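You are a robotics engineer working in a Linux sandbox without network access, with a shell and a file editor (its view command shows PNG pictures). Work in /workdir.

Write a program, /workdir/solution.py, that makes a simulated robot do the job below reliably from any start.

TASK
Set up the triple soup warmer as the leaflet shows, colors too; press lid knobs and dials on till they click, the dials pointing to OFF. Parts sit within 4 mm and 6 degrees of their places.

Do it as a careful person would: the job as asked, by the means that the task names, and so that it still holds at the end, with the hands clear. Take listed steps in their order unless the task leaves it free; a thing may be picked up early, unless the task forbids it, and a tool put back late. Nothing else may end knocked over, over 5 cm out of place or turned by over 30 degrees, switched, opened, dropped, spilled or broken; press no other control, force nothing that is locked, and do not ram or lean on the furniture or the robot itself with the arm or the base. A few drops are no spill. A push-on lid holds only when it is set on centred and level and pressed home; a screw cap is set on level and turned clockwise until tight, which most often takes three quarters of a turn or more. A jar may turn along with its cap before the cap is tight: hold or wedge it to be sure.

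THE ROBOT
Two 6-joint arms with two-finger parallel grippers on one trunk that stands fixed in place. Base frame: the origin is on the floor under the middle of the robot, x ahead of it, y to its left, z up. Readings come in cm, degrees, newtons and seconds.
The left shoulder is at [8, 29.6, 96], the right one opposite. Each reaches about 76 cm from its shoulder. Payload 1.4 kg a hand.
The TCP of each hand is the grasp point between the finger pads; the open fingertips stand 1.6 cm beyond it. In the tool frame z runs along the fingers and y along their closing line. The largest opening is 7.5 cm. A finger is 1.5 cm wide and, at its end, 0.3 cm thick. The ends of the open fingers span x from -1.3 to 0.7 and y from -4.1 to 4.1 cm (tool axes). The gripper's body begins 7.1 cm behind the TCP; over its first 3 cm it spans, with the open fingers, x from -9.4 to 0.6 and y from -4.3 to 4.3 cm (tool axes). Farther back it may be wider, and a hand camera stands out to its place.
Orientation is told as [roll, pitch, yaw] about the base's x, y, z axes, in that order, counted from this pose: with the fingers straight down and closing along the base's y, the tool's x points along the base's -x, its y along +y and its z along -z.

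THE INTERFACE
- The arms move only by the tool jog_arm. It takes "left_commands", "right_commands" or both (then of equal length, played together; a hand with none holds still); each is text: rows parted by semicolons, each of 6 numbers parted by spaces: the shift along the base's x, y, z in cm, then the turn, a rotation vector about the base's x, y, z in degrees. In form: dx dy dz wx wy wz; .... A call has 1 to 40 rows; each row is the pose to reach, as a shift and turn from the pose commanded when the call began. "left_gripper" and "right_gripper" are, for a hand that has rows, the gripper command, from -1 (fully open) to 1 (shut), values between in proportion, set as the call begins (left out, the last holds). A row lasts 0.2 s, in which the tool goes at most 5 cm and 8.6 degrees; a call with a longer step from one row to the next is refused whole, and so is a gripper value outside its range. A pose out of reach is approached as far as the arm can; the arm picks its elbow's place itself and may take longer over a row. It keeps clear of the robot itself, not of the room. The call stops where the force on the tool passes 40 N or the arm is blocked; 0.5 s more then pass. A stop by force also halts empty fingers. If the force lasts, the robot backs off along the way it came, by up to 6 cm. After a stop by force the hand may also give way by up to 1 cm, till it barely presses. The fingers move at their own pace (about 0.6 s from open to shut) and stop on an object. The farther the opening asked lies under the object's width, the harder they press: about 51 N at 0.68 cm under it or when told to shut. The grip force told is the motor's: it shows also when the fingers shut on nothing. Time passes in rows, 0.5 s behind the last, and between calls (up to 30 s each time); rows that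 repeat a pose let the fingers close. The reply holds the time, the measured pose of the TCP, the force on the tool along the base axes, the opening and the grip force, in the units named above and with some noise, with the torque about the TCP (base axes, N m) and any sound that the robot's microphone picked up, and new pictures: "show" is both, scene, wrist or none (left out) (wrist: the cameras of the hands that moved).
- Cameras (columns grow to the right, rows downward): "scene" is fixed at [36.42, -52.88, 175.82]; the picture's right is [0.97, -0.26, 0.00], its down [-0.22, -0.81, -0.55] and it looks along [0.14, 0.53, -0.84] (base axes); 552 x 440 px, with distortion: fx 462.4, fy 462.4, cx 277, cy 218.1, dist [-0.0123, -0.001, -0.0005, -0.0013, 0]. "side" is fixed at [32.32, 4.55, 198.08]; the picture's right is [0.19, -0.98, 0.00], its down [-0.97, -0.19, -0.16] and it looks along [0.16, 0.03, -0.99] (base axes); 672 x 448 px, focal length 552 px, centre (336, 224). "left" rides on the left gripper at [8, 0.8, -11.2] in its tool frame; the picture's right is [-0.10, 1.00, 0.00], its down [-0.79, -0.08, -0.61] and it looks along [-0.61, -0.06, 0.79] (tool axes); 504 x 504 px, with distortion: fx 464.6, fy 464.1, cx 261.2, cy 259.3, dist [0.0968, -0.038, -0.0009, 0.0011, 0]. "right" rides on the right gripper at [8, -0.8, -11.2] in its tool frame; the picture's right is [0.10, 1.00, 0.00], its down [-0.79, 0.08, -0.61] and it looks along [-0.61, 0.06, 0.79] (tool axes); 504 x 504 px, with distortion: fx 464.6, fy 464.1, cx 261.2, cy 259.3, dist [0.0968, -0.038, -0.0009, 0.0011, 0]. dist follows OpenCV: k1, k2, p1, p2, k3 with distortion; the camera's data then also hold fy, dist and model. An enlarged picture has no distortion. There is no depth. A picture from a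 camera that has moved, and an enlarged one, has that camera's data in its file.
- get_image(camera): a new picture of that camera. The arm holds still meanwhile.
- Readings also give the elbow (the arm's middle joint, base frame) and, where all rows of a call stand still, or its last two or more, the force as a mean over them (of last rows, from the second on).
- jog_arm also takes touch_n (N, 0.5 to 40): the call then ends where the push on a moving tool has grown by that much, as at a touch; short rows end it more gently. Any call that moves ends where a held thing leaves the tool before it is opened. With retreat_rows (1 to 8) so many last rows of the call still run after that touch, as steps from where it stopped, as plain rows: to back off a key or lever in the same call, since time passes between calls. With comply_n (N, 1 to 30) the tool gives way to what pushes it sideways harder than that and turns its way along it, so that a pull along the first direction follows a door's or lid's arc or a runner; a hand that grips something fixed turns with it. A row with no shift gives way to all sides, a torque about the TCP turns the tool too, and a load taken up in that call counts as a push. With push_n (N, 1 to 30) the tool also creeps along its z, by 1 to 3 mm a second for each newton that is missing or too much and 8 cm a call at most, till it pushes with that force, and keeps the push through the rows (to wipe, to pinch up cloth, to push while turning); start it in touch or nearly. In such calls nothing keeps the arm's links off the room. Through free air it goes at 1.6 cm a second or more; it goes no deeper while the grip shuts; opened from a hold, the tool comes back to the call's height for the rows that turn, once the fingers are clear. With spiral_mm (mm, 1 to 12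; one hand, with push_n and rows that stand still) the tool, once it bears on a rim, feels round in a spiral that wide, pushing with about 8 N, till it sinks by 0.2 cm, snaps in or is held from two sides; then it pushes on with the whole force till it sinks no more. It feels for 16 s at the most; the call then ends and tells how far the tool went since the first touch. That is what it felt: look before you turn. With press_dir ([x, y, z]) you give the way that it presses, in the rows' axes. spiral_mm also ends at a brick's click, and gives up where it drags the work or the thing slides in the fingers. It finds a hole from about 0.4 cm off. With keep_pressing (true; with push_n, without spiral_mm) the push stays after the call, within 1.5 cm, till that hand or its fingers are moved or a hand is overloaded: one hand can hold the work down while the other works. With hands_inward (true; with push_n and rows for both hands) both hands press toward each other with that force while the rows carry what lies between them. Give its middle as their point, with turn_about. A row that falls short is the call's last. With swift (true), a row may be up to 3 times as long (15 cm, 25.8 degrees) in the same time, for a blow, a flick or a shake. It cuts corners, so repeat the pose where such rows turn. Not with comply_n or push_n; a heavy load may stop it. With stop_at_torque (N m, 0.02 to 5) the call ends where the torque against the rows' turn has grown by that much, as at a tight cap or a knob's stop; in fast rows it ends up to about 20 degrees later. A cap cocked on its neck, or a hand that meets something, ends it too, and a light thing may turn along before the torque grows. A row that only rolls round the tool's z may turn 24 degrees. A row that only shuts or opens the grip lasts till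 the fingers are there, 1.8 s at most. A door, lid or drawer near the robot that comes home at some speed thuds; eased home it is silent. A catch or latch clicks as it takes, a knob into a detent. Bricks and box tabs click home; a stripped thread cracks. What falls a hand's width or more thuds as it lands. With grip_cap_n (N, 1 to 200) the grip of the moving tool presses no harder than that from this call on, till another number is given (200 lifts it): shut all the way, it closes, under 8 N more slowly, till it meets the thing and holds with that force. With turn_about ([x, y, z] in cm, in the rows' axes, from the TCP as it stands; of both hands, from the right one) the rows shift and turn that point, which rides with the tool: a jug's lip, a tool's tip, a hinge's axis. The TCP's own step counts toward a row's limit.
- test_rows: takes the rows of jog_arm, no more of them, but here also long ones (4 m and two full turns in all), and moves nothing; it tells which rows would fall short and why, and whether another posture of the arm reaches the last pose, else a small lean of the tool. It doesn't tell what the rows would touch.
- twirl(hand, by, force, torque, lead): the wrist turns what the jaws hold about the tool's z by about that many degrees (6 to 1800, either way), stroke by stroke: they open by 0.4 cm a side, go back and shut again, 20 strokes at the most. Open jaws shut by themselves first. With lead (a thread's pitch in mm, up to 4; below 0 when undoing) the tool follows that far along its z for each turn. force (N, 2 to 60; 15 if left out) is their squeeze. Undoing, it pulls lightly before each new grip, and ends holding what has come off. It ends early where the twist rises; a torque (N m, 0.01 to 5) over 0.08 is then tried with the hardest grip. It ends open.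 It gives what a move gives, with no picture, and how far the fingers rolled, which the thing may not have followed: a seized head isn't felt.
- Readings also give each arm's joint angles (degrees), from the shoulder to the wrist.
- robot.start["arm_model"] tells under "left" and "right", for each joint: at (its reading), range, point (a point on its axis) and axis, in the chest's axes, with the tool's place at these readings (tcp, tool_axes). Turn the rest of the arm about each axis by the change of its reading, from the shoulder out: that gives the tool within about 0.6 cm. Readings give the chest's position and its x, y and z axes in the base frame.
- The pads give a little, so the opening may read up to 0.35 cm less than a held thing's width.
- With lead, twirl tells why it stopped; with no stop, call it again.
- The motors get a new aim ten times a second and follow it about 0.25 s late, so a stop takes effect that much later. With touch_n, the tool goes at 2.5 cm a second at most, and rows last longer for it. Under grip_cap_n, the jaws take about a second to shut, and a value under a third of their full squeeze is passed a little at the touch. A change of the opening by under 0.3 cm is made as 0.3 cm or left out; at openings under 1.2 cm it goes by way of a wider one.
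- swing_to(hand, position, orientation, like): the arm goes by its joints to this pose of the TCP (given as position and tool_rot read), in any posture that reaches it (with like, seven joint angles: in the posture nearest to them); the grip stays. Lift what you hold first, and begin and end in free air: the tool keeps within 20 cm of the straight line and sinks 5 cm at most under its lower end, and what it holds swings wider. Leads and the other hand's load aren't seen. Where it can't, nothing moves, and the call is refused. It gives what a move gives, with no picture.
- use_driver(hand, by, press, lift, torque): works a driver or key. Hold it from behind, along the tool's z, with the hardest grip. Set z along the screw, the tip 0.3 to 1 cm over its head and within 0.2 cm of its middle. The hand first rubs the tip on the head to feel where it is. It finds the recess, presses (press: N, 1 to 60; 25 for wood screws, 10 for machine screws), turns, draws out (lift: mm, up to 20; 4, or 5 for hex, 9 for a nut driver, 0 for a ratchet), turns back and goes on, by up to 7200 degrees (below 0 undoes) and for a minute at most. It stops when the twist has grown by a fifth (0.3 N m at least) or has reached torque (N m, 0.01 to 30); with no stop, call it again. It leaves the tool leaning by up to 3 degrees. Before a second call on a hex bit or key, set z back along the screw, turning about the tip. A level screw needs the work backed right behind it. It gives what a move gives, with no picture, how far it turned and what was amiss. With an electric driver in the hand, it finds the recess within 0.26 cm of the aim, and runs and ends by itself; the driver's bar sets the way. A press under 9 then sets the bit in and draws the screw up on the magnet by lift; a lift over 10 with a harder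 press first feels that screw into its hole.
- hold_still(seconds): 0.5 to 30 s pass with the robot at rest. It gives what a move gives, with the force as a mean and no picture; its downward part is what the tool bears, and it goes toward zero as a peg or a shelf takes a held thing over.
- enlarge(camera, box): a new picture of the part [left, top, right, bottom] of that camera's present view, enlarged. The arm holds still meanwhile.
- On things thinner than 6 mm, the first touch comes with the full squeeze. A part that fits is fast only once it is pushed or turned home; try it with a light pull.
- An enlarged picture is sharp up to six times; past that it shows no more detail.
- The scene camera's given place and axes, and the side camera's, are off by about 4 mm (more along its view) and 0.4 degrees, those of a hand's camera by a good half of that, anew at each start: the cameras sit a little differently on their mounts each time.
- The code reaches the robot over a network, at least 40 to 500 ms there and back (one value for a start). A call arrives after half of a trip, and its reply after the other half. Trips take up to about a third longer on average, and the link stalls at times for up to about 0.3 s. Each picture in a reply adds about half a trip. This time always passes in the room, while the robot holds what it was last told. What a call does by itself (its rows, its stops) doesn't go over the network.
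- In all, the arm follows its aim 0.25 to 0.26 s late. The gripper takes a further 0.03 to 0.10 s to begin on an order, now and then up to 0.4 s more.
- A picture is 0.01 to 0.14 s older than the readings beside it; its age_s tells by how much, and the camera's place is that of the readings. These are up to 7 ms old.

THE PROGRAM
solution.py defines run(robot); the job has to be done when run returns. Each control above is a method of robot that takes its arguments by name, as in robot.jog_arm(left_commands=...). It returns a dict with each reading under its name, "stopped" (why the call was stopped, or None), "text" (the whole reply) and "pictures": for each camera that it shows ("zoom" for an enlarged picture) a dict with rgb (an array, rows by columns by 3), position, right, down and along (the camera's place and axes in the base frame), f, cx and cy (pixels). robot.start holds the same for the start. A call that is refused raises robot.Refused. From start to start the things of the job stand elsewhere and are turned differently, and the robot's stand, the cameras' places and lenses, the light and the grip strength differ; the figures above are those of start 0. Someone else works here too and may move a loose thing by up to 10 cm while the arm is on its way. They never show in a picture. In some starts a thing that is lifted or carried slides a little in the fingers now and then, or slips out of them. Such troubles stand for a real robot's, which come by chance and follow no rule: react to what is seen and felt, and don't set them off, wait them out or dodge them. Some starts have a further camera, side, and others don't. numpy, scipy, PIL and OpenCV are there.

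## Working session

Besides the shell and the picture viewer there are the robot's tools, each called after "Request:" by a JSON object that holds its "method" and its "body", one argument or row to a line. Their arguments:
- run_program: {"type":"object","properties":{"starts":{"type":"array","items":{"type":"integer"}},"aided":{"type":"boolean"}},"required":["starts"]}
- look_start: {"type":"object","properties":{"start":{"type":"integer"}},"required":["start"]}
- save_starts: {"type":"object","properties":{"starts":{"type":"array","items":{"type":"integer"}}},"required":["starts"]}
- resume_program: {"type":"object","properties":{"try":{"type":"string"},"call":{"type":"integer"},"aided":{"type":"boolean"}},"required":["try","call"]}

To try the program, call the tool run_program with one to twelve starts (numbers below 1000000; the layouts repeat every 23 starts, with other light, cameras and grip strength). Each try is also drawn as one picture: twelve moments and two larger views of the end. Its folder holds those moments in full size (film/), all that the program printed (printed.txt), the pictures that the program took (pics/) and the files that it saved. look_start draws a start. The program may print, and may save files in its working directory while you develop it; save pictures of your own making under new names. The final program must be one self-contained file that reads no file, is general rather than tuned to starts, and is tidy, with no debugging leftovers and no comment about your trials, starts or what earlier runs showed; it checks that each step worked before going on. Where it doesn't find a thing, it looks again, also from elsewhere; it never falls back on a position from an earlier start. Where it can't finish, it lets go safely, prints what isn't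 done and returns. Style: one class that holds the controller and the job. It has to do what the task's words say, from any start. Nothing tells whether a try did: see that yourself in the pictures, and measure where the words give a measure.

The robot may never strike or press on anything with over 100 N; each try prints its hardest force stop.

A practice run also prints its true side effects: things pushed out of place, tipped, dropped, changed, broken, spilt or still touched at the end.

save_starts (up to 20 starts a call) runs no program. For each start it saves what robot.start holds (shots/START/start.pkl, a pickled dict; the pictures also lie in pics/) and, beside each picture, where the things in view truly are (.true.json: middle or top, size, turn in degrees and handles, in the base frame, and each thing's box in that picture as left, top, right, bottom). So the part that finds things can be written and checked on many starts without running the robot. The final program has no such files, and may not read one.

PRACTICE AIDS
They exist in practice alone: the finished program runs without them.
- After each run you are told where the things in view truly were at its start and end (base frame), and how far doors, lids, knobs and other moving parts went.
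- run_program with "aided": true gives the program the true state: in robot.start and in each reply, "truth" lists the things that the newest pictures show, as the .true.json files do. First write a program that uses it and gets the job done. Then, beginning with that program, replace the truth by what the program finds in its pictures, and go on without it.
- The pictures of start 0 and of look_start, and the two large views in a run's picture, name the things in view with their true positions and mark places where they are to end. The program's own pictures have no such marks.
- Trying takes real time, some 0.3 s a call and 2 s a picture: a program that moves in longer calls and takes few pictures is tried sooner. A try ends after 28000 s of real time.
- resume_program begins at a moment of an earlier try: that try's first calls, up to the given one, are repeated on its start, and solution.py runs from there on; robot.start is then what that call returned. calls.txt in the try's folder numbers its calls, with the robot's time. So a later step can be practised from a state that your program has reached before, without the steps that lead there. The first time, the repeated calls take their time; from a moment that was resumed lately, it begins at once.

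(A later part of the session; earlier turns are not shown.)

```bash
cd /workdir; cat src/f_job.py
```

```text
    # ------------------------------------------------------------ finding things

    def add_thing(self, name, kind, parent, pose):
        thing = self.add_frame(name, parent, pose, np.zeros(6), kind=kind, shape=SHAPES[kind], lost=True,
                               sightings=0, tints=[], colour=None, pointer_seen=False, seat=None, snapped=False, tries=0)
        self.things.append(thing)
        return thing

    def fit_board(self, view, group):
        """Fits a board with the parts on it to a picture, coarsely and then finely. Returns whether it is there."""
        for slack, needed in (([0.5] * 3 + [1] * 3, 0.2), (GROUP_SLACK, 0.42)):
            view.blockers = self.blockers(view.camera) + self.solids_of(thing for thing in group if thing.lost)
            fit = self.fit(view, group, slack, needed=needed)
            if not (fit and fit.good and fit.count > 150):
                return False
            self.accept(fit)
        for thing in group:
            thing.lost = False
        view.blockers = self.blockers(view.camera)
        for thing in group:
            self.note(view, thing, self.accept(self.fit(view, [thing])))
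        return True

    def find_board(self, view, group, beside):
        """Searches a picture for a board with its parts: the warmer anywhere, the others around it."""
        board = group[0]
        if beside is None:
            self.reset(board, None, at(60, 12, TABLE), [8, 22, 0.01, 0.02, 0.02, 8])
        else:
            self.reset(board, None, levelled(self.world(self.boards["warmer"])) @ at(*beside),
                       [3, 4, 0.01, 0.02, 0.02, 4] if board.kind == "rack" else [5, 7, 0.01, 0.02, 0.02, 9])
        for part in group[1:]:
            self.reset(part, board, part.home[1], [0.3, 0.3, 0.02, 0.3, 0.3, 90 if part.kind == "dial" else 2])
        if self.fit_board(view, group):
            self.boards[board.name] = board

    def find_again(self, board):
        """Searches for a board that has been shifted, with the parts on it."""
        last, group = board.pose, [board] + [thing for thing in self.present() if thing.parent is board]
        board.lost = False
        for view in self.outlooks():
            self.reset(board, None, last, [5, 5, 0.01, 0.02, 0.02, 8])
            if self.fit_board(view, group):
                return
            board.pose = last
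        raise RuntimeError(f"I can't find the {board.name} again")

    def outlooks(self):
        """Pictures of the table: from the fixed cameras, then from the hands in several places."""
        for camera in self.fixed:
            yield self.take_view(camera)
        for name, position, angles in OUTLOOKS:
            arm = next(arm for arm in self.arms if arm.name == name)
            self.make_room_for(arm)
            self.travel(arm, rigid(pointing(*angles), position), 7.5)
            yield self.take_view(arm.camera)

    def survey(self):
        """Finds the boards and their parts, and shows each hand the table so that its errors become known."""
        groups = []
        for name, (kind, beside, parts) in BOARDS.items():
            group = [self.add_thing(name, kind, None, np.eye(4))]
            for part_kind, x, y in parts:
                group.append(self.add_thing(part_kind, part_kind, group[0], at(x, y, TRAY)))
                group[-1].home = group[0], group[-1].pose
            groups.append((group, beside))
        self.park(*self.arms)
        for view in self.outlooks():
            self.study(view)
            for group, beside in groups:
                close = group[0].kind != "rack" or view.camera.parent is not None
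                if group[0].lost and close and (beside is None or "warmer" in self.boards):
                    self.find_board(view, group, beside)
            if len(self.boards) == len(BOARDS) and all(self.doubt(arm.bend, None)[3:].max() < 1 for arm in self.arms):
                break
        missing = [name for name in BOARDS if name not in self.boards]
        if missing:
            raise RuntimeError("I didn't find the " + " and the ".join(missing))
        self.park(*self.arms)
        for board in self.boards.values():
            for camera in self.fixed:
                self.study(self.take_view(camera, self.world(board)[:3, 3] + 3 * UP, 19))

    def views_of(self, point, size=17):
        """Enlarged pictures of a place from the fixed cameras and the parked hands."""
        self.park(*self.arms)
        for camera in self.fixed + [arm.camera for arm in self.arms]:
            if framed(camera.lens, carry(inverse(self.world(camera)), [point]), 25)[0]:
                yield self.take_view(camera, point, size)

    def view_from_above(self, point):
        """A picture of a place from whichever hand gets a clear look down on it."""
        for tilt in (5, 15, 25, 35, 45):
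            for arm in sorted(self.arms, key=lambda arm: -arm.side * point[1]):
                axes = pointing(np.degrees(np.arctan2(point[1] - 30 * arm.side, point[0] - 6)), tilt)
                pose = rigid(axes, point - axes @ (-5, 0, 24))
                clear = gaps(self.obstacles(), pose[None], np.vstack([arm.cloud, self.finger_cloud(7.5)])).min()
                if joint_room(self.joints(arm, pose)) > 5 and clear >= 3:
                    self.make_room_for(arm)
                    self.travel(arm, pose, 7.5)
                    return [self.take_view(arm.camera)]
        return []

    def ground(self, points):
        """The height of what lies at each (x, y), down into wells and crocks."""
        levels = []
        for thing in self.present():
            levels.append(heights(self.solids_of([thing]), points, TABLE))
            for floor, radius in HOLLOWS.get(thing.kind, ()):
                floor = carry(self.world(thing), floor)
                levels[-1][np.linalg.norm(points - floor[:2], axis=1) < radius] = floor[2]
        return np.max(levels, axis=0)

    def likely_poses(self, part, views, centre, tips):
        """The poses, tipped by these angles and resting near a point, at which unexplained edges fit a part best."""
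        grid = centre[:2] + CELL * np.mgrid[-60:60, -60:60].transpose(1, 2, 0)
        ground, grid = self.ground(grid.reshape(-1, 2)).reshape(120, 120), grid[20:100, 20:100].reshape(-1, 2)
        bare = [without_edges(view, np.vstack([project(view.lens, self.visible_edges(view, thing, 1)[0])
                                               for thing in self.present()])) for view in views]
        found = []
        for stance in stances(part.kind, tips, 14):
            cloud = carry(stance, part.shape.cloud)
            cells = np.rint(0.93 * cloud[:, :2] / CELL).astype(int) + 20
            rests = np.max([ground[i:i + 80, j:j + 80] - z for (i, j), z in zip(cells, cloud[:, 2])], axis=0)
            spots, scores = np.c_[grid, rests.ravel()], np.zeros(len(grid))
            self.reset(part, None, at(*centre) @ stance, np.zeros(6))
            for view, edges in zip(views, bare):
                alone = Record(camera=view.camera, lens=view.lens, blockers=self.solids_of([part]))
                points, tangents = self.visible_edges(alone, part, 2)
                if len(points) > 20:
                    few = self.random.permutation(len(points))[:48]
                    shifts = np.tile(np.eye(4), (len(spots), 1, 1))
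                    shifts[:, :3, 3] = (spots - centre) @ self.world(view.camera)[:3, :3]
                    scores += edge_score(edges, shifts, points[few], tangents[few], 4)
            for _ in range(3):
                best = scores.argmax()
                found.append((scores[best], at(*spots[best]) @ stance))
                scores[np.linalg.norm(spots - spots[best], axis=1) < 2] = -np.inf
        return [pose for _, pose in sorted(found, key=lambda entry: -entry[0])[:10]]

    def locate(self, part, views, centre):
        """Fits a lost part at its likely poses, level or lying first and then leaning. Returns whether one fits."""
        def with_part(view):
            return Record(**{**vars(view), "blockers": view.blockers + self.solids_of([part])})

        def merit(pose):
            self.reset(part, None, pose, SEARCH_SLACK)
            fits = [fit for view in views if (fit := self.fit(with_part(view), [part]))]
            weights = np.minimum([fit.count for fit in fits], 100)
            return weights @ [fit.quality for fit in fits] / (weights.sum() + 25)

        score, best = 0.4, None
        for tips in ((0, *HANDLING[part.kind].falls), range(12, 175, 13)):
            for pose in self.likely_poses(part, views, centre, tips) if score < 0.6 else ():
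                score, best = max((score, best), (merit(pose), pose), key=lambda entry: entry[0])
        if best is None:
            return False
        self.reset(part, None, best, SEARCH_SLACK)
        for view in views * 2:
            self.accept(self.fit(with_part(view), [part]))
        return True

    def confirm(self, part):
        """Takes new pictures of where a part is believed to be. Returns whether most of them show it there."""
        part.lost, part.tints, part.pointer_seen = False, [], False
        self.loosen(part, GROUP_SLACK)
        middle = carry(self.world(part), part.shape.cloud.mean(0))
        results = [self.study(view, [part])[0] for view in self.views_of(middle, 12)]
        part.lost = results.count(False) > results.count(True)
        return not part.lost

    def search(self, part):
        """Finds a part that isn't where it should be: near there first, then all over the table."""
        last = self.world(part)
        near = np.r_[last[:2, 3], TABLE + 1]
        others = [np.array([x, y, TABLE + 1]) for x in (50, 72) for y in (-30, -6, 18, 42, 66)]
        for centre in [near] + sorted(others, key=lambda point: np.linalg.norm(point - near)):
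            views = {}
            for more in (self.views_of, self.view_from_above):
                for view in more(centre):
                    self.study(view)
                    views[view.camera.name] = view
                if views and self.locate(part, list(views.values()), centre) and self.confirm(part):
                    return
        self.reset(part, None, last, np.ones(6))
        raise RuntimeError(f"I can't find the {part.name}")

    # ------------------------------------------------------------ choosing grasps

    def grasp_costs(self, arm, part, pose, tipped, lift):
        """The cost of each grasp with the part at this pose, from joint limits and clearance."""
        rule, grasps = HANDLING[part.kind], grasps_for(part.kind, tipped)[0]
        key = arm.name, id(part), pose.tobytes(), tipped, lift
        if key not in self.known_costs:
            hands = (pose @ grasps).reshape(-1, 4, 4)
            q = self.joints(arm, hands)
            room = np.minimum(joint_room(q), joint_room(self.joints(arm, at(z=lift) @ hands)))
            costs, usable = np.full(len(hands), np.inf), (room > 2) & (tipped | (np.abs(q[:, 5]) < 85))
            hands, q, room, solids = hands[usable], q[usable], room[usable], self.obstacles(part)
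            fingers = gaps(solids, hands, self.finger_cloud(rule.opening), 1.2)
            body = gaps(solids, hands, arm.cloud, 2.2)
            cost = (np.maximum(0, 14 - room) ** 2 / 80 + (np.maximum(0, 70 - q[:, 2]) / 20) ** 2
                    + (q[:, 5] / 55) ** 2 + ((q[:, 4] - 90) / 35) ** 2
                    + 2 * ((1.2 - fingers) ** 2).sum(0) + 1.5 * ((2.2 - body) ** 2).sum(0))
            costs[usable] = np.where((fingers.min(0) > 0.1) & (body.min(0) > 0.35), cost, np.inf)
            self.known_costs[key] = costs.reshape(grasps.shape[:-2])
        return self.known_costs[key]

    def plan(self, part, source, target):
        """The cheapest way for one hand to take a part from one place to another; places are (parent, pose, depth)."""
        rule, best = HANDLING[part.kind], Record(cost=np.inf)
        start, end = (steadied(self.world(parent) @ pose) for parent, pose, _ in (source, target))
        tipped = max(lean(start), lean(end)) > 1
        grasps, awkwardness = grasps_for(part.kind, tipped)
        turns = (0, 180) if rule.symmetry == 180 else (0,)
        free = not rule.symmetry or tipped and not rule.flat
        for arm in self.arms:
            taking = self.grasp_costs(arm, part, start, tipped, source[2] + 1) + awkwardness
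            for drop, spin in [(d, s) for d in (rule.drops if target[2] else (0.05,)) for s in turns]:
                if taking.min() + drop >= best.cost:
                    break
                above = at(z=drop) @ end @ at(yaw=spin)
                putting = self.grasp_costs(arm, part, above, tipped, target[2] + 1.5 - drop) + 1.5 * drop
                total = taking + (putting.min(2, keepdims=True) if free else putting)
                index = np.unravel_index(total.argmin(), total.shape)
                if total[index] < best.cost:
                    extra = 360 / total.shape[2] * (putting[index[:2]].argmin() - index[2]) if free else spin
                    best = Record(cost=total[index], arm=arm, grasp=grasps[index], drop=drop, source=source,
                                  target=(target[0], target[1] @ at(yaw=extra), target[2]), final=False)
        return best

    def place_of(self, part):
        """Where a part is, and how deep it sits in what surrounds it."""
        if part.parent is None:
            return None, part.pose, max(0, -self.headroom(part))
        return part.parent, part.pose, 0 if part.parent.kind == "tray" else HANDLING[part.kind].entry

    def place_in(self, seat):
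        return seat.below.part if seat.below else self.boards["warmer"], seat.pose, HANDLING[seat.kind].entry

    def headroom(self, part):
        """How far a part is above what lies below it, wells counted as covered."""
        cloud = carry(self.world(part), part.shape.cloud)
        return (cloud[:, 2] - heights(self.solids_of(t for t in self.present() if t is not part), cloud[:, :2], TABLE)).min()

    def free_spots(self, part, near, stance=np.eye(4)):
        """Places where a part can be set down for a while, well apart and the nearest to a point first."""
        rule, cloud = HANDLING[part.kind], carry(stance, part.shape.cloud)
        if rule.flat and lean(stance) < 1:
            return [(*part.home, rule.entry)]
        foot = np.abs(cloud[cloud[:, 2] < (0.1 if lean(stance) < 1 else 1.5), :2]).max() + 0.4
        spots, half = [], np.array([14, 13.5])
        grid = np.mgrid[-1:1:15j, -1:1:15j].reshape(2, -1).T * (half - min(foot, 2.1))
        poses = np.array([at(x, y, TRAY) for x, y in grid[(half - np.abs(grid)).max(1) > foot - 0.01]])
        for tray in (board for board in self.boards.values() if board.kind == "tray"):
            solids = [s for t in self.present() if t is not part and t is not tray for s in placed(t.shape.bulk, self.world(t))]
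            clear = gaps(solids, self.world(tray) @ poses, cloud, 2.5).min(0)
            spots += [(np.linalg.norm(carry(self.world(tray), pose[:3, 3])[:2] - near[:2]) - 4 * room, tray, pose @ stance)
< truncated lines 260-291 >
...f.plan(part, spot, other).cost for other in upright) + 4 for spot in lying])
        to_go = (np.array([[0 if other is spot else self.plan(part, spot, other).cost + 4 for other in lying]
                           for spot in lying]) + to_go).min(1)
        moves = [(best.cost, best)] + [((move := self.plan(part, source, spot)).cost + rest, move)
                                       for spot, rest in zip(lying, to_go) if np.isfinite(rest)]
        return min(moves, key=lambda entry: entry[0])[1]

    # ------------------------------------------------------------ picking and placing

    def way_out(self, part, hand):
        """The way that open fingers come off a part: out of the mouth from a rim, else up as far as the pads allow."""
        return steadied(self.world(part))[:3, 2] if part.kind == "crock" else unit(UP - hand[2, 1] * hand[:3, 1])

    def withdraw(self, arm, part):
        """Takes the open fingers off a part."""
        hand, distance = self.world(arm.hand), min(part.shape.cloud[:, 2].max() - HANDLING[part.kind].tips, 2.5) + 1.5
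        if lean(self.world(part)) > 8:
            self.move_straight(arm, at(*distance * self.way_out(part, hand)) @ hand)
        else:
            self.rise(arm, distance)

    def pick(self, part, move):
        """Looks at the part from just above, grips and lifts it."""
        arm, rule, expected = move.arm, HANDLING[part.kind], self.world(part)

        def hand(distance):
            pose = steadied(self.world(part)) @ move.grasp
            pose = at(*distance * self.way_out(part, pose)) @ pose
            return self.within_reach(arm, pose, pose[:3, 3])

        def check(far):
            results = self.look(arm, [part], far, lambda: True)
            part.lost = not any(results) and (far or results != [None])
            shift = between(expected, self.world(part))
            if part.lost or np.linalg.norm(shift[:3]) > 1.5 or abs(shift[5]) > 12 and rule.symmetry:
                raise RuntimeError(f"the {part.name} isn't where it was")

        over = min(part.shape.cloud[:, 2].max() - rule.tips, 2.5) + 1.2
        self.make_room_for(arm)
        self.travel(arm, hand(over), rule.opening)
        check(2)
        self.steer(arm, hand(over), PAD, 0.35, 2)
        self.move_straight(arm, hand(0.25))
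        check(2)
        if self.steer(arm, hand(0), PAD, 1.15 * rule.play) > 0.4:
            raise RuntimeError(f"the fingers didn't come round the {part.name}")
        self.set_grip(arm, 0)
        if not -0.55 < arm.gap - rule.width < 0.35:
            self.set_grip(arm, rule.opening)
            self.loosen(part, self.jump_of(part))
            raise RuntimeError(f"the grip on the {part.name} failed")
        self.take_up(arm, part, move.grasp)
        self.rise(arm, move.source[2] + 2)
        self.check_load(arm, arm.hand, 0.2)

    def take_up(self, arm, part, grasp):
        """From now on the part rides in the hand, centred between the pads."""
        self.loosen(part, [0.08, 0.08, 0.03, 0.7, 0.7, 1.5])
        self.hang(part, arm.hand)
        arm.load = part
        across, middle = part.pose[1, :3], carry(grasp, PAD)
        self.loosen(part, 0.15 ** 2 * np.outer(*[np.r_[across, 0, 0, 0]] * 2))
        row = across @ lever(middle)[:3] @ self.drift_from(part, arm.hand)
        self.observe(row[None], [-carry(part.pose, middle)[1]], [0.08])

    def check_load(self, arm, against, accuracy):
        """Measures the held part, which may have slid a little, against another frame."""
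        self.loosen(arm.load, self.jump_of(arm.load) * 0.06 ** 2)
        if not self.measure(arm, arm.load, against, accuracy):
            self.loosen(arm.load, self.jump_of(arm.load))
            if not self.measure(arm, arm.load, against, accuracy):
                raise RuntimeError(f"I can't make out the {arm.load.name} in the hand")

    def place(self, arm, target, drop, press=False):
        """Carries the held part over its place, lines it up, and sets it in or presses it home."""
        part, rule, (parent, pose, depth) = arm.load, HANDLING[arm.load.kind], target

        def hand(height):
            goal = at(z=height) @ steadied(self.world(parent) @ pose)
            return self.within_reach(arm, goal @ inverse(part.pose), goal[:3, 3])

        self.travel(arm, hand(depth + 2.2))
        sightings = parent.sightings
        self.check_load(arm, parent, 0.08)
        if depth and parent.sightings == sightings and set(self.look(None, [parent], 3)) - {None} == {False}:
            raise RuntimeError(f"the {parent.name} isn't where it was")
        if press and rule.symmetry and not part.pointer_seen:
            raise RuntimeError(f"I can't see where the {part.name} points")
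        chances, drop = np.exp(-(MISSES ** 2).sum(1) / (2 * 0.22 ** 2)), 0.3 if press else drop
        for attempt in range(7):
            shift = at(*MISSES[np.argmax(CATCHES @ chances)] * (attempt > 0))
            self.move_straight(arm, shift @ hand(depth + 0.8))
            self.check_load(arm, parent, rule.play * (0.5 if depth else 2))
            self.steer(arm, shift @ hand(depth + 0.45), part.pose[:3, 3], rule.play if depth else 0.25, 5)
            stages = [depth - 0.6, drop] if depth - 0.6 > drop + 0.4 else [drop]
            entered = all(self.lower(arm, shift @ hand(height)) for height in stages)
            if entered and press:
                self.press(arm, shift @ hand(0))
            if part.snapped or entered and not press:
                return
            miss = self.offset(arm, hand(0))[:2]
            chances *= 1 - 0.85 * np.exp(-((MISSES - miss) ** 2).sum(1) / (2 * 0.16 ** 2))
        raise RuntimeError(f"the {part.name} doesn't go in")

    def offset(self, arm, pose):
        """Where the held part's foot is, from where it would be with the hand at this pose."""
        return self.world(arm.load)[:3, 3] - carry(pose, arm.load.pose[:3, 3])

    def lower(self, arm, pose):
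        """Lowers the held part; where it catches, leans on it and then stirs it. Returns whether it got there."""
        self.move_straight(arm, pose, 0.3, free=False)
        spiral = [turn([0, 0, 45 * i]) @ (stir, 0, -4) for i, stir in enumerate(np.linspace(0.8, 2.4, 20))]
        for forces in ([-4 * UP], spiral + [-4 * UP]):
            if self.offset(arm, pose)[2] > 0.33:
                self.push(arm, pose, forces)
        if self.offset(arm, pose)[2] < -0.3:
            self.move_straight(arm, pose, 0.3, free=False)
        offset = self.offset(arm, pose)
        return offset[2] < 0.33 and np.linalg.norm(offset[:2]) < 0.55

    def press(self, arm, pose):
        """Pushes down harder and harder until the held part snaps home."""
        for force in (17, 23, 30):
            if not arm.load.snapped:
                self.push(arm, pose, [-force * UP] * 5 + [-1 * UP])

    def centre(self, arm, seat):
        """Eases the stack that a pressed part sits on back to the middle of its well."""
        warmer, part = self.boards["warmer"], arm.load
        self.measure(arm, part, warmer, 0.08)
        shift = carry(self.world(warmer), (0, seat.bay, 0)) - self.world(part)[:3, 3]
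        self.steer(arm, at(*np.clip(shift[:2], -0.5, 0.5)) @ self.world(arm.hand), part.pose[:3, 3], 0.15, 2)

    def let_go(self, arm, target):
        """Opens the fingers on a part that is at its target, withdraws them and looks where it has settled."""
        part, (parent, pose, _) = arm.load, target
        self.set_grip(arm, HANDLING[part.kind].opening)
        settled = pose if lean(pose) > 4 else at(*pose[:3, 3], heading(self.relative(part, parent)))
        arm.load, arm.sag = None, np.zeros(6)
        self.reset(part, parent, settled, [0.25, 0.25, 0.25, 2, 2, 4])
        self.withdraw(arm, part)
        part.lost = not self.measure(arm, part, parent, 0.09)

    def sits_in(self, part, seat):
        """Whether a part is in a seat that is meant for it, well within the tolerance."""
        rule, error = HANDLING[part.kind], inverse(seat.pose) @ self.relative(part, self.place_in(seat)[0])
        turned = abs(wrap(heading(error), rule.symmetry)) if rule.symmetry else 0
        return (not part.lost and part.colour in (None, seat.colour) and part.snapped == rule.press
                and np.linalg.norm(error[:3, 3]) < 0.38 and lean(error) < 5 and turned < 5)

    def set_down(self, arm):
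        """Lowers the held part onto whatever lies below it, and lets go."""
        part = arm.load
        self.attempt(self.move_straight, arm, at(z=-max(0, self.headroom(part))) @ self.world(arm.hand), 0.4, False)
        self.hang(part, None)
        arm.load, part.lost = None, True
        self.set_grip(arm, HANDLING[part.kind].opening)
        self.withdraw(arm, part)

    def put_back(self, arm, place):
        self.rise(arm, 3)
        self.place(arm, place, 0.1)
        self.let_go(arm, place)

    def recover(self, part, move):
        """After a mishap: puts back what the hand still holds, and gets the fingers clear."""
        arm = move.arm
        if arm.load is None:
            self.attempt(self.withdraw, arm, part)
        elif not self.attempt(self.put_back, arm, move.source) and arm.load:
            self.attempt(self.set_down, arm)

    # ------------------------------------------------------------ the job

    def attempt(self, action, *arguments):
        """Runs a step and returns whether it went through."""
        try:
            action(*arguments)
        except (RuntimeError, self.robot.Refused) as mishap:
            print(mishap)
            return False
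        return True

    def name_colours(self, kind):
        """Shares the colours out among the parts of a kind; as glare pales them, their strongest tints count."""
        parts = [part for part in self.things if part.kind == kind and part.tints]
        misfits = [(np.percentile(part.tints, (50, 90, 10)) - TINTS) ** 2 for part in parts]
        for i, j in zip(*linear_sum_assignment(misfits)):
            parts[i].colour, parts[i].name = COLOURS[j], f"{COLOURS[j]} {kind}"

    def open_seats(self, kind):
        return [seat for seat in self.seats if seat.kind == kind and not seat.part and self.place_in(seat)[0]]

    def to_do(self):
        """The loose parts and the open seats of the leaflet's first step that can go on."""
        for kind in LEAFLET:
            parts = [part for part in self.things if part.kind == kind and not part.seat and part.tries < MOST_TRIES]
            if parts and self.open_seats(kind):
                return parts, self.open_seats(kind)
        return None

    def next_move(self, parts, seats):
        """Shares the seats out among the parts, and plans for a stray one first, else for the easiest."""
        self.known_costs, costs = {}, np.full((len(parts), len(seats)), 1e4)
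        for i, part in enumerate(parts):
            for j, seat in enumerate(seats):
                if part.colour in (None, seat.colour):
                    effort = min(self.plan(part, self.place_of(part), self.place_in(seat)).cost, 30)
                    costs[i, j] = effort + 10 * part.tries - 100 * (part.parent is None)
        for i, j in sorted(zip(*linear_sum_assignment(costs)), key=lambda pair: costs[pair]):
            part, seat = parts[i], seats[j]
            move = self.righting_move(part) if lean(self.world(part)) > 4 else self.seating_move(part, seat)
            if np.isfinite(move.cost) and part.colour in (None, seat.colour):
                return part, seat, move
        for part in parts:
            part.lost, part.tries = True, part.tries + 1
        raise RuntimeError(f"no hand can take the {parts[0].name} to its place")

    def carry_out(self, part, seat, move):
        self.pick(part, move)
        self.place(move.arm, move.target, move.drop, move.final and HANDLING[part.kind].press)
        if part.snapped:
            part.seat, seat.part = seat, part
            if seat.below:
                self.attempt(self.centre, move.arm, seat)
        self.let_go(move.arm, move.target)
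        if part.snapped or move.final and self.sits_in(part, seat):
            part.lost, part.seat, seat.part = False, seat, part
        if not part.lost and (part.seat or not move.final and lean(part.pose) < 4):
            self.rest_on(part, move.target[1])

    def retrieve(self, part):
        """Searches for a part, which may turn out to be in its seat, and checks that the others are undisturbed."""
        part.tries += 1 if self.attempt(self.search, part) else MOST_TRIES // 2
        seat = next((seat for seat in self.open_seats(part.kind) if self.sits_in(part, seat)), None)
        if seat:
            self.hang(part, self.place_in(seat)[0])
            part.seat, seat.part = seat, part
        self.review()

    def advance(self, parts, seats):
        """One move toward filling these seats, or the search for a part that has gone astray."""
        for part in parts:
            if part.lost or part.snapped or part.kind in COLOURED and not part.tints:
                part.lost = True
                return self.retrieve(part)
        if parts[0].kind in COLOURED:
            self.name_colours(parts[0].kind)
        part, seat, move = self.next_move(parts, seats)
        if self.attempt(self.carry_out, part, seat, move):
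            part.tries += 1 if move.final else 0.1
            return
        part.tries += 1
        self.recover(part, move)
        if not part.lost:
            self.review()

    def review(self):
        """With the hands clear, looks the warmer over and takes parts that have left their seats off the list."""
        warmer = self.boards["warmer"]
        if not self.confirm(warmer):
            self.find_again(warmer)
        for y in BAYS:
            seats = [seat for seat in self.seats if seat.part and abs(self.relative(seat.part, warmer)[1, 3] - y) < 6.9]
            views = self.views_of(carry(self.world(warmer), (-1, y, 8)), 13) if seats else ()
            results = [self.study(view, [seat.part for seat in seats]) for view in views]
            for seat, seen in zip(seats, zip(*results)):
                part = seat.part
                part.lost = not any(seen) and seen.count(False) > 1
                if not self.sits_in(part, seat):
                    print(f"the {part.name} is off its place")
                    part.seat, seat.part = None, None

    def run(self):
        if self.attempt(self.survey):
            for _ in range(MOST_MOVES):
                if not self.to_do():
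                    self.attempt(self.review)
                    if not self.to_do():
                        break
                self.attempt(self.advance, *self.to_do())
        self.attempt(self.park, *self.arms)
        undone = [f"the {seat.name}" for seat in self.seats if not seat.part]
        print("Not done: " + ", ".join(undone) if undone else "The warmer is set up.")


def run(robot):
    SoupWarmerJob(robot).run()
```

```bash
cd /workdir; sed -n 255,295p src/f_job.py; cat dev/t_dial2.py; cat dev/devrun.py; cat dev/rep.sh
```

```text
        poses = np.array([at(x, y, TRAY) for x, y in grid[(half - np.abs(grid)).max(1) > foot - 0.01]])
        for tray in (board for board in self.boards.values() if board.kind == "tray"):
            solids = [s for t in self.present() if t is not part and t is not tray for s in placed(t.shape.bulk, self.world(t))]
            clear = gaps(solids, self.world(tray) @ poses, cloud, 2.5).min(0)
            spots += [(np.linalg.norm(carry(self.world(tray), pose[:3, 3])[:2] - near[:2]) - 4 * room, tray, pose @ stance)
                      for pose, room in zip(poses, clear) if room > 0.7]
        chosen = []
        for _, tray, pose in sorted(spots, key=lambda spot: spot[0]):
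            if all(other is not tray or np.linalg.norm(pose[:2, 3] - taken[:2, 3]) > 3.5 for other, taken, _ in chosen):
                chosen.append((tray, pose, 0))
        return chosen

    def seating_move(self, part, seat):
        """Straight to the seat if a hand can do that well, else by way of a spot on a tray."""
        source, target = self.place_of(part), self.place_in(seat)
        best = self.plan(part, source, target)
        best.final, total = True, best.cost
        for tray, pose, depth in self.free_spots(part, WITHIN_BOTH_REACHES)[:4] if total > 9 else ():
            square = heading(self.relative(target[0], tray))
            for spin in (square - 40, square, square + 40) if part.kind == "dial" else (0,):
                stop = tray, pose @ at(yaw=spin), depth
                onward = self.plan(part, stop, target).cost + 3
                if onward < total and (first := self.plan(part, source, stop)).cost + onward < total:
                    best, total = first, first.cost + onward
        return best

    def righting_move(self, part):
        """The first of the moves that stand a fallen part up; it may have to be laid down nearer, or turned, before."""
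        source, here = self.place_of(part), self.world(part)[:3, 3]
        front = np.array([30, np.clip(here[1], -20, 55)])
        upright = self.free_spots(part, here)[:2] + self.free_spots(part, front)[:3]
        best = min((self.plan(part, source, spot) for spot in upright), key=lambda move: move.cost)
        if best.cost < 14:
            return best
        lying = [spot for stance in stances(part.kind, HANDLING[part.kind].falls[:1], 30)
                 for spot in self.free_spots(part, front, stance)[:2]]
        to_go = np.array([min(self.plan(part, spot, other).cost for other in upright) + 4 for spot in lying])
        to_go = (np.array([[0 if other is spot else self.plan(part, spot, other).cost + 4 for other in lying]
                           for spot in lying]) + to_go).min(1)
        moves = [(best.cost, best)] + [((move := self.plan(part, source, spot)).cost + rest, move)
                                       for spot, rest in zip(lying, to_go) if np.isfinite(rest)]
import sys,pickle,glob,re,json;sys.path.insert(0,'/workdir/dev')
from job import *
def pics(d):
    J=[(f,json.load(open(f))) for f in glob.glob(d+'/pics/*.json') if 'true' not in f];F=sorted(glob.glob(d+'/o/*.pkl'))
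    num=lambda f:int(f.split('/')[-1].split('_')[0]);top=max(num(f) for f,j in J)/int(F[-1][-7:-4])
    for f in F:
        o=pickle.load(open(f,'rb'));p=dict(o['pic'])
        fs=sorted([f[:-4]+'png' for f,j in J if np.allclose(j['position'],p['position'],atol=.006) and abs(j['cx']-p['cx'])<.06 and abs(j['cy']-p['cy'])<.06],key=lambda f:abs(num(f)-o['n']*top))
        if fs: o['file']=fs[0];yield o
def read(o,T):
    p=dict(o['pic']);p['rgb']=cv2.imread(o['file'])[...,::-1].copy();v=digest(p);S=inverse(o['eye'])@T
    e=inverse(S)[:3,3]-1.8*UP;sc=v.lens.focal[0]*e[2]/(e@e)
    x,y=np.linspace(-1.15,-.2,12),np.linspace(-.35,.35,29)
    P=np.array([(a,b,1.82) for a in x for b in y]);L=carry(S,P)
    if sc<5 or not framed(v.lens,L).all(): return None
    c=sample(v.image,project(v.lens,L)[None])[0];r=((c[:,0]-c[:,1])/(c[:,0]+c[:,1]+20)).reshape(12,29);r-=np.percentile(r,20)
    if r.max(1).min()<.06: return None
    w=np.maximum(r-.4*r.max(1,keepdims=True),0);m=w@y/w.sum(1)
    return sc,np.degrees(np.mean(m[6:]*0+m[:6]/x[:6])),np.degrees(np.polyfit(x,m,1)[0])
if __name__=='__main__':
  for d in sorted(glob.glob('runs/'+sys.argv[1]+'*')):
    R={}
    for o in pics(d):
        if o['n']>135: break
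        for i,(nm,k,T) in enumerate([t for t in o['things'] if t[1]=='dial']):
            if abs(T[0,3]+9.4)<1 and abs(heading(T))<8 and (r:=read(o,T)): R.setdefault(i,[]).append('%s%s%.0f:%.1f/%.1f/%.1f'%('H' if T[2,3]>4 else '',o['cam'][0],r[0],heading(T),heading(T)+r[1],heading(T)+r[2]))
    for i in R: print(d[-2:],i,' '.join(R[i][:10]))
"""Dev wrapper: logs, overlays, checkpoints."""
import sys,os,pickle,time,json,traceback,glob
sys.path.insert(0,'/workdir/dev')
import job
import cv2;cv2.setNumThreads(1)
from dbg import *
class Rob:
    def __init__(s,r,n=0): s.r=r;s.start=r.start;s.n=n;s.Refused=r.Refused;s.t=r.start.get('t',0);s.real=0
    def __getattr__(s,k):
        def f(**kw):
            if s.t>Rob.limit: raise SystemError('too long')
            t0=time.time();s.n+=1;rep=getattr(s.r,k)(**kw);s.real+=time.time()-t0;s.t=rep.get('t',s.t);s.last=rep
            for l in rep['text'].split('\n'):
                if not l.startswith(('left','right','t:','chest','stops so')) and k in('jog_arm','swing_to') and l.strip(): print('    TEXT',s.n,l[:200])
            return rep
        return f
def ps(T): return '[%.2f %.2f %.2f | %.1f %.1f %.1f]'%(*T[:3,3],*turn_vector(T[:3,:3]))
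class Dev(SoupWarmerJob):
    stop=None;shove=None;keep=False;only=None;drops={};dropping=False
    def open_seats(s,kind): return super().open_seats(kind) if not Dev.only or kind in Dev.only else []
    def review(s):
        s.log('REVIEW');return super().review()
    def travel(s,arm,pose,gap=None):
        p=arm.load
        s.dropping=bool(p and not any(hasattr(t,'fell') for t in s.things if t.kind==p.kind) and not hasattr(p,'dropped') and s.luck.random()<Dev.drops.get(p.kind,0))
        if p: p.dropped=True
        return super().travel(arm,pose,gap)
    def confirm(s,part):
        r=super().confirm(part);s.log('CONFIRM',r,ps(s.world(part)),'lean %.0f'%lean(s.world(part)));return r
    def dump(s,name,*more):
        s.flush();r=s.robot;s.robot=None;s.known_costs={};pickle.dump((r.n,s.__dict__,*more),open('%s_%d.pkl'%(name,r.n),'wb'));s.robot=r
    def __init__(s,robot): os.makedirs('o',exist_ok=True);s.moves=[];s.cur=None;s.luck=np.random.default_rng(int(os.getcwd().split('start')[-1].split('_')[0]));super().__init__(Rob(robot))
    def log(s,*a): print('%d t%.0f'%(s.robot.n,s.robot.t),*a,flush=True)
    def take_view(s,camera,around=None,size=11):
        s.flush();v=super().take_view(camera,around,size);v.pic=s.robot.last['pictures'][camera.name if around is None else 'zoom'];v.rgb=v.pic['rgb'];v.n=s.robot.n;v.notes=[];s.cur=v;return v
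    def flush(s):
        v=s.cur;s.cur=None
        if v is None: return
        v.blockers=s.blockers(v.camera);a=[a for a in s.arms if a.camera is v.camera]
        cv2.imwrite('o/%03d.jpg'%v.n,overlay(s,v,s.present()+(a[0].fingers if a else []),1.5),[1,88])
        if 'warmer' in s.boards:
            W=s.boards['warmer'];arm=a[0] if a else next((x for x in s.arms if x.load),s.arms[0])
            pickle.dump(dict(n=v.n,cam=v.camera.name,pic={k:x for k,x in v.pic.items() if k!='rgb'},eye=s.relative(v.camera,W),hand=s.relative(arm.hand,W),gap=arm.gap,q=1,held=arm.load and arm.load.kind,
                things=[(t.name,t.kind,s.relative(t,W)) for t in s.present()]),open('o/%03d.pkl'%v.n,'wb'))
    def note(s,view,thing,fit):
        if fit: view.notes.append('%s%.0f'%(thing.kind[:2],fit.quality*100)+('' if fit.good else '!'))
        return super().note(view,thing,fit)
    def study(s,view,focus=()):
        r=super().study(view,focus);x=''
        if focus:
            f=focus[-1];o=focus[0] if len(focus)>1 else f.parent
            x='| %s %s sd%s'%(f.name,ps(s.relative(f,o)),s.doubt(f,o)[:3].round(2))+(' inhand '+ps(f.pose) if any(a.load is f for a in s.arms) else '')
        s.log('  see',view.camera.name,' '.join(view.notes),x);return r
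    def send(s,arm,aims,*a,**o):
        s.flush();q0,a0=arm.q,arm.aim
        if s.dropping:
            s.dropping=False;k=int(s.luck.uniform(.15,.9)*(len(aims)-3))+1;super().send(arm,aims[:k]);s.log('DROPPING',arm.load.name,k,len(aims),ps(s.world(arm.load)))
            super().send(arm,aims[k:k+3],**{arm.name+'_gripper':float(1-min(7.5,HANDLING[arm.load.kind].opening+1)/3.75)})
            p=arm.load;p.fell=True;s.hang(p,None);arm.load,p.lost=None,True;raise RuntimeError('dropped on purpose')
        try: return super().send(arm,aims,*a,**o)
        finally: s.moves.append(dict(n=s.robot.n,side=arm.side,q0=q0,a0=a0,aims=np.array(aims),q=arm.q,sag=s.holding_lead(arm,arm.q),load=arm.load and arm.load.kind,F=arm.force,who=sys._getframe(2).f_code.co_name))
    def steer(s,arm,pose,point,tol,tries=4):
        n=s.robot.n;e=lambda:between(s.world(arm.hand)@at(*point),pose@at(*point));e0=e();r=super().steer(arm,pose,point,tol,tries);s.log('  steer',s.robot.n-n,e0,'->',e());return r
    def push(s,arm,pose,forces):
        r=super().push(arm,pose,forces);s.log('  push',np.array(forces[0]),len(forces),'F',arm.force,'off',s.offset(arm,pose) if arm.load else between(pose,s.world(arm.hand)));return r
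    def lower(s,arm,pose):
        s.log('  lower from',s.offset(arm,pose));r=super().lower(arm,pose);s.log('  lower',r,'off',between(pose@arm.load.pose,s.world(arm.load)),'F',arm.force);return r
    def set_grip(s,arm,gap): super().set_grip(arm,gap);s.log('  grip',gap,'->',arm.gap)
    def pick(s,part,m):
        G=steadied(s.world(part))@m.grasp;P=levelled(s.world(m.target[0])@m.target[1])@m.grasp
        az=lambda T:np.degrees(np.arctan2(-T[0,1],T[1,1]))
        s.log('PICK',part.name,ps(s.world(part)),m.arm.name,'cost %.1f tilt %.0f az %.0f->%.0f drop %.1f'%(m.cost,np.degrees(np.arccos(-G[2,2])),az(G),az(P),m.drop),'to',P[:3,3],'final' if m.final else 'RELAY','lean %.0f->%.0f'%(lean(s.world(part)),lean(m.target[1])))
        return super().pick(part,m)
    def locate(s,part,views,centre):
        s.dump('loc',[t is part for t in s.things].index(True),[(v.pic,v.camera,v.blockers) for v in views],centre);r=super().locate(part,views,centre);s.log('LOCATE',part.name,r,centre,len(views),ps(s.world(part)));return r
    def attempt(s,*a):
        r=super().attempt(*a)
        if not r: s.log('MISHAP in',a[0].__name__)
        return r
    def sits_in(s,part,seat):
        r=super().sits_in(part,seat);s.log('SEATED' if r else 'NOT SEATED',part.name,ps(inverse(seat.pose)@s.relative(part,s.place_in(seat)[0])));return r
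    def find_board(s,view,group,beside):
        super().find_board(view,group,beside);s.log('board',group[0].name,not group[0].lost,ps(group[0].pose),' '.join(view.notes));view.notes=[]
    def advance(s,parts,seats):
        s.dump('ck');r=s.robot
        s.log('CHECKPOINT',parts[0].kind,'real %.0f cpu %.0f'%(r.real,time.process_time()),time.strftime('%H:%M:%S'))
        if Dev.stop==parts[0].kind: raise SystemError('stop')
        if Dev.shove==parts[0].kind: Dev.shove=None;W=s.boards['warmer'];W.pose=W.pose@at(*s.luck.uniform(-1,1,2)*(2,7),0,s.luck.uniform(-6,6));s.log('SHOVED',ps(W.pose))
        return super().advance(parts,seats)
def main(robot,resume=None,stop=None,only=None,drops={},limit=1750,shove=None):
    Dev.shove=shove;Dev.stop=stop;Dev.only=only;Dev.drops=drops;Rob.limit=limit;out=sys.stdout;sys.stdout=open('log.txt','w')
    if resume:
        n,d=pickle.load(open(glob.glob('/workdir/runs/'+resume)[0],'rb'));J=Dev.__new__(Dev);J.__dict__.update(d);J.robot=Rob(robot,n);os.makedirs('o',exist_ok=True);J.survey=lambda:None
        J.survey=None;del J.survey;Dev.survey=lambda s:None
        for t in J.things: t.shape=SHAPES[t.kind]
    else: J=Dev(robot);Dev.survey=SoupWarmerJob.survey
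    try: J.run()
    except Exception: traceback.print_exc(file=sys.stdout)
    J.flush();pickle.dump(J.moves,open('moves.pkl','wb'))
    J.log('END real %.0f cpu %.0f'%(J.robot.real,time.process_time()),'joint offsets',[a.flange.learnt for a in J.arms])
    if 'warmer' in J.boards:
        W=J.boards['warmer'];print('warmer',ps(W.pose))
        for s in J.seats:
            if s.part: e=J.relative(s.part,W);n=np.array(LEAFLET[s.kind][COLOURS.index(s.colour)][:2])+(0,s.bay*(s.kind in STACKED_ON));print('FINAL',s.kind,s.colour,'%.2f'%np.linalg.norm(e[:2,3]-n),e[:2,3]-n,'z %.2f lean %.1f yaw %.1f'%(e[2,3],lean(e),heading(e)))
    sys.stdout.flush();sys.stdout=out;print([l.strip()[:80] for l in open('log.txt') if l[:3] in('The','Not','Tra','the','I c','no ')][-6:])
#!/bin/bash
# summary of a batch
for d in /workdir/runs/$1*; do echo "== $(basename $d) $(grep 'END real' $d/log.txt | cut -d' ' -f1-7) misses: $(awk '/PICK/{k=$4; if($5!~/^\[/)k=$5} /lower False/{printf "%s ",k}' $d/log.txt) worst: $(grep FINAL $d/log.txt | sort -k4 -n | tail -1 | cut -d' ' -f2-4)"
grep -v "  see \|steer\| t[0-9]* SEATED \|PICK\|CHECKP\|lower\|push\|grip [0-9]\|heard: snap\|TEXT.*blocked\|board\|FINAL\|END real\|^warmer\|is set up" $d/log.txt | cut -c1-150 | head -${2:-14}; done
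```

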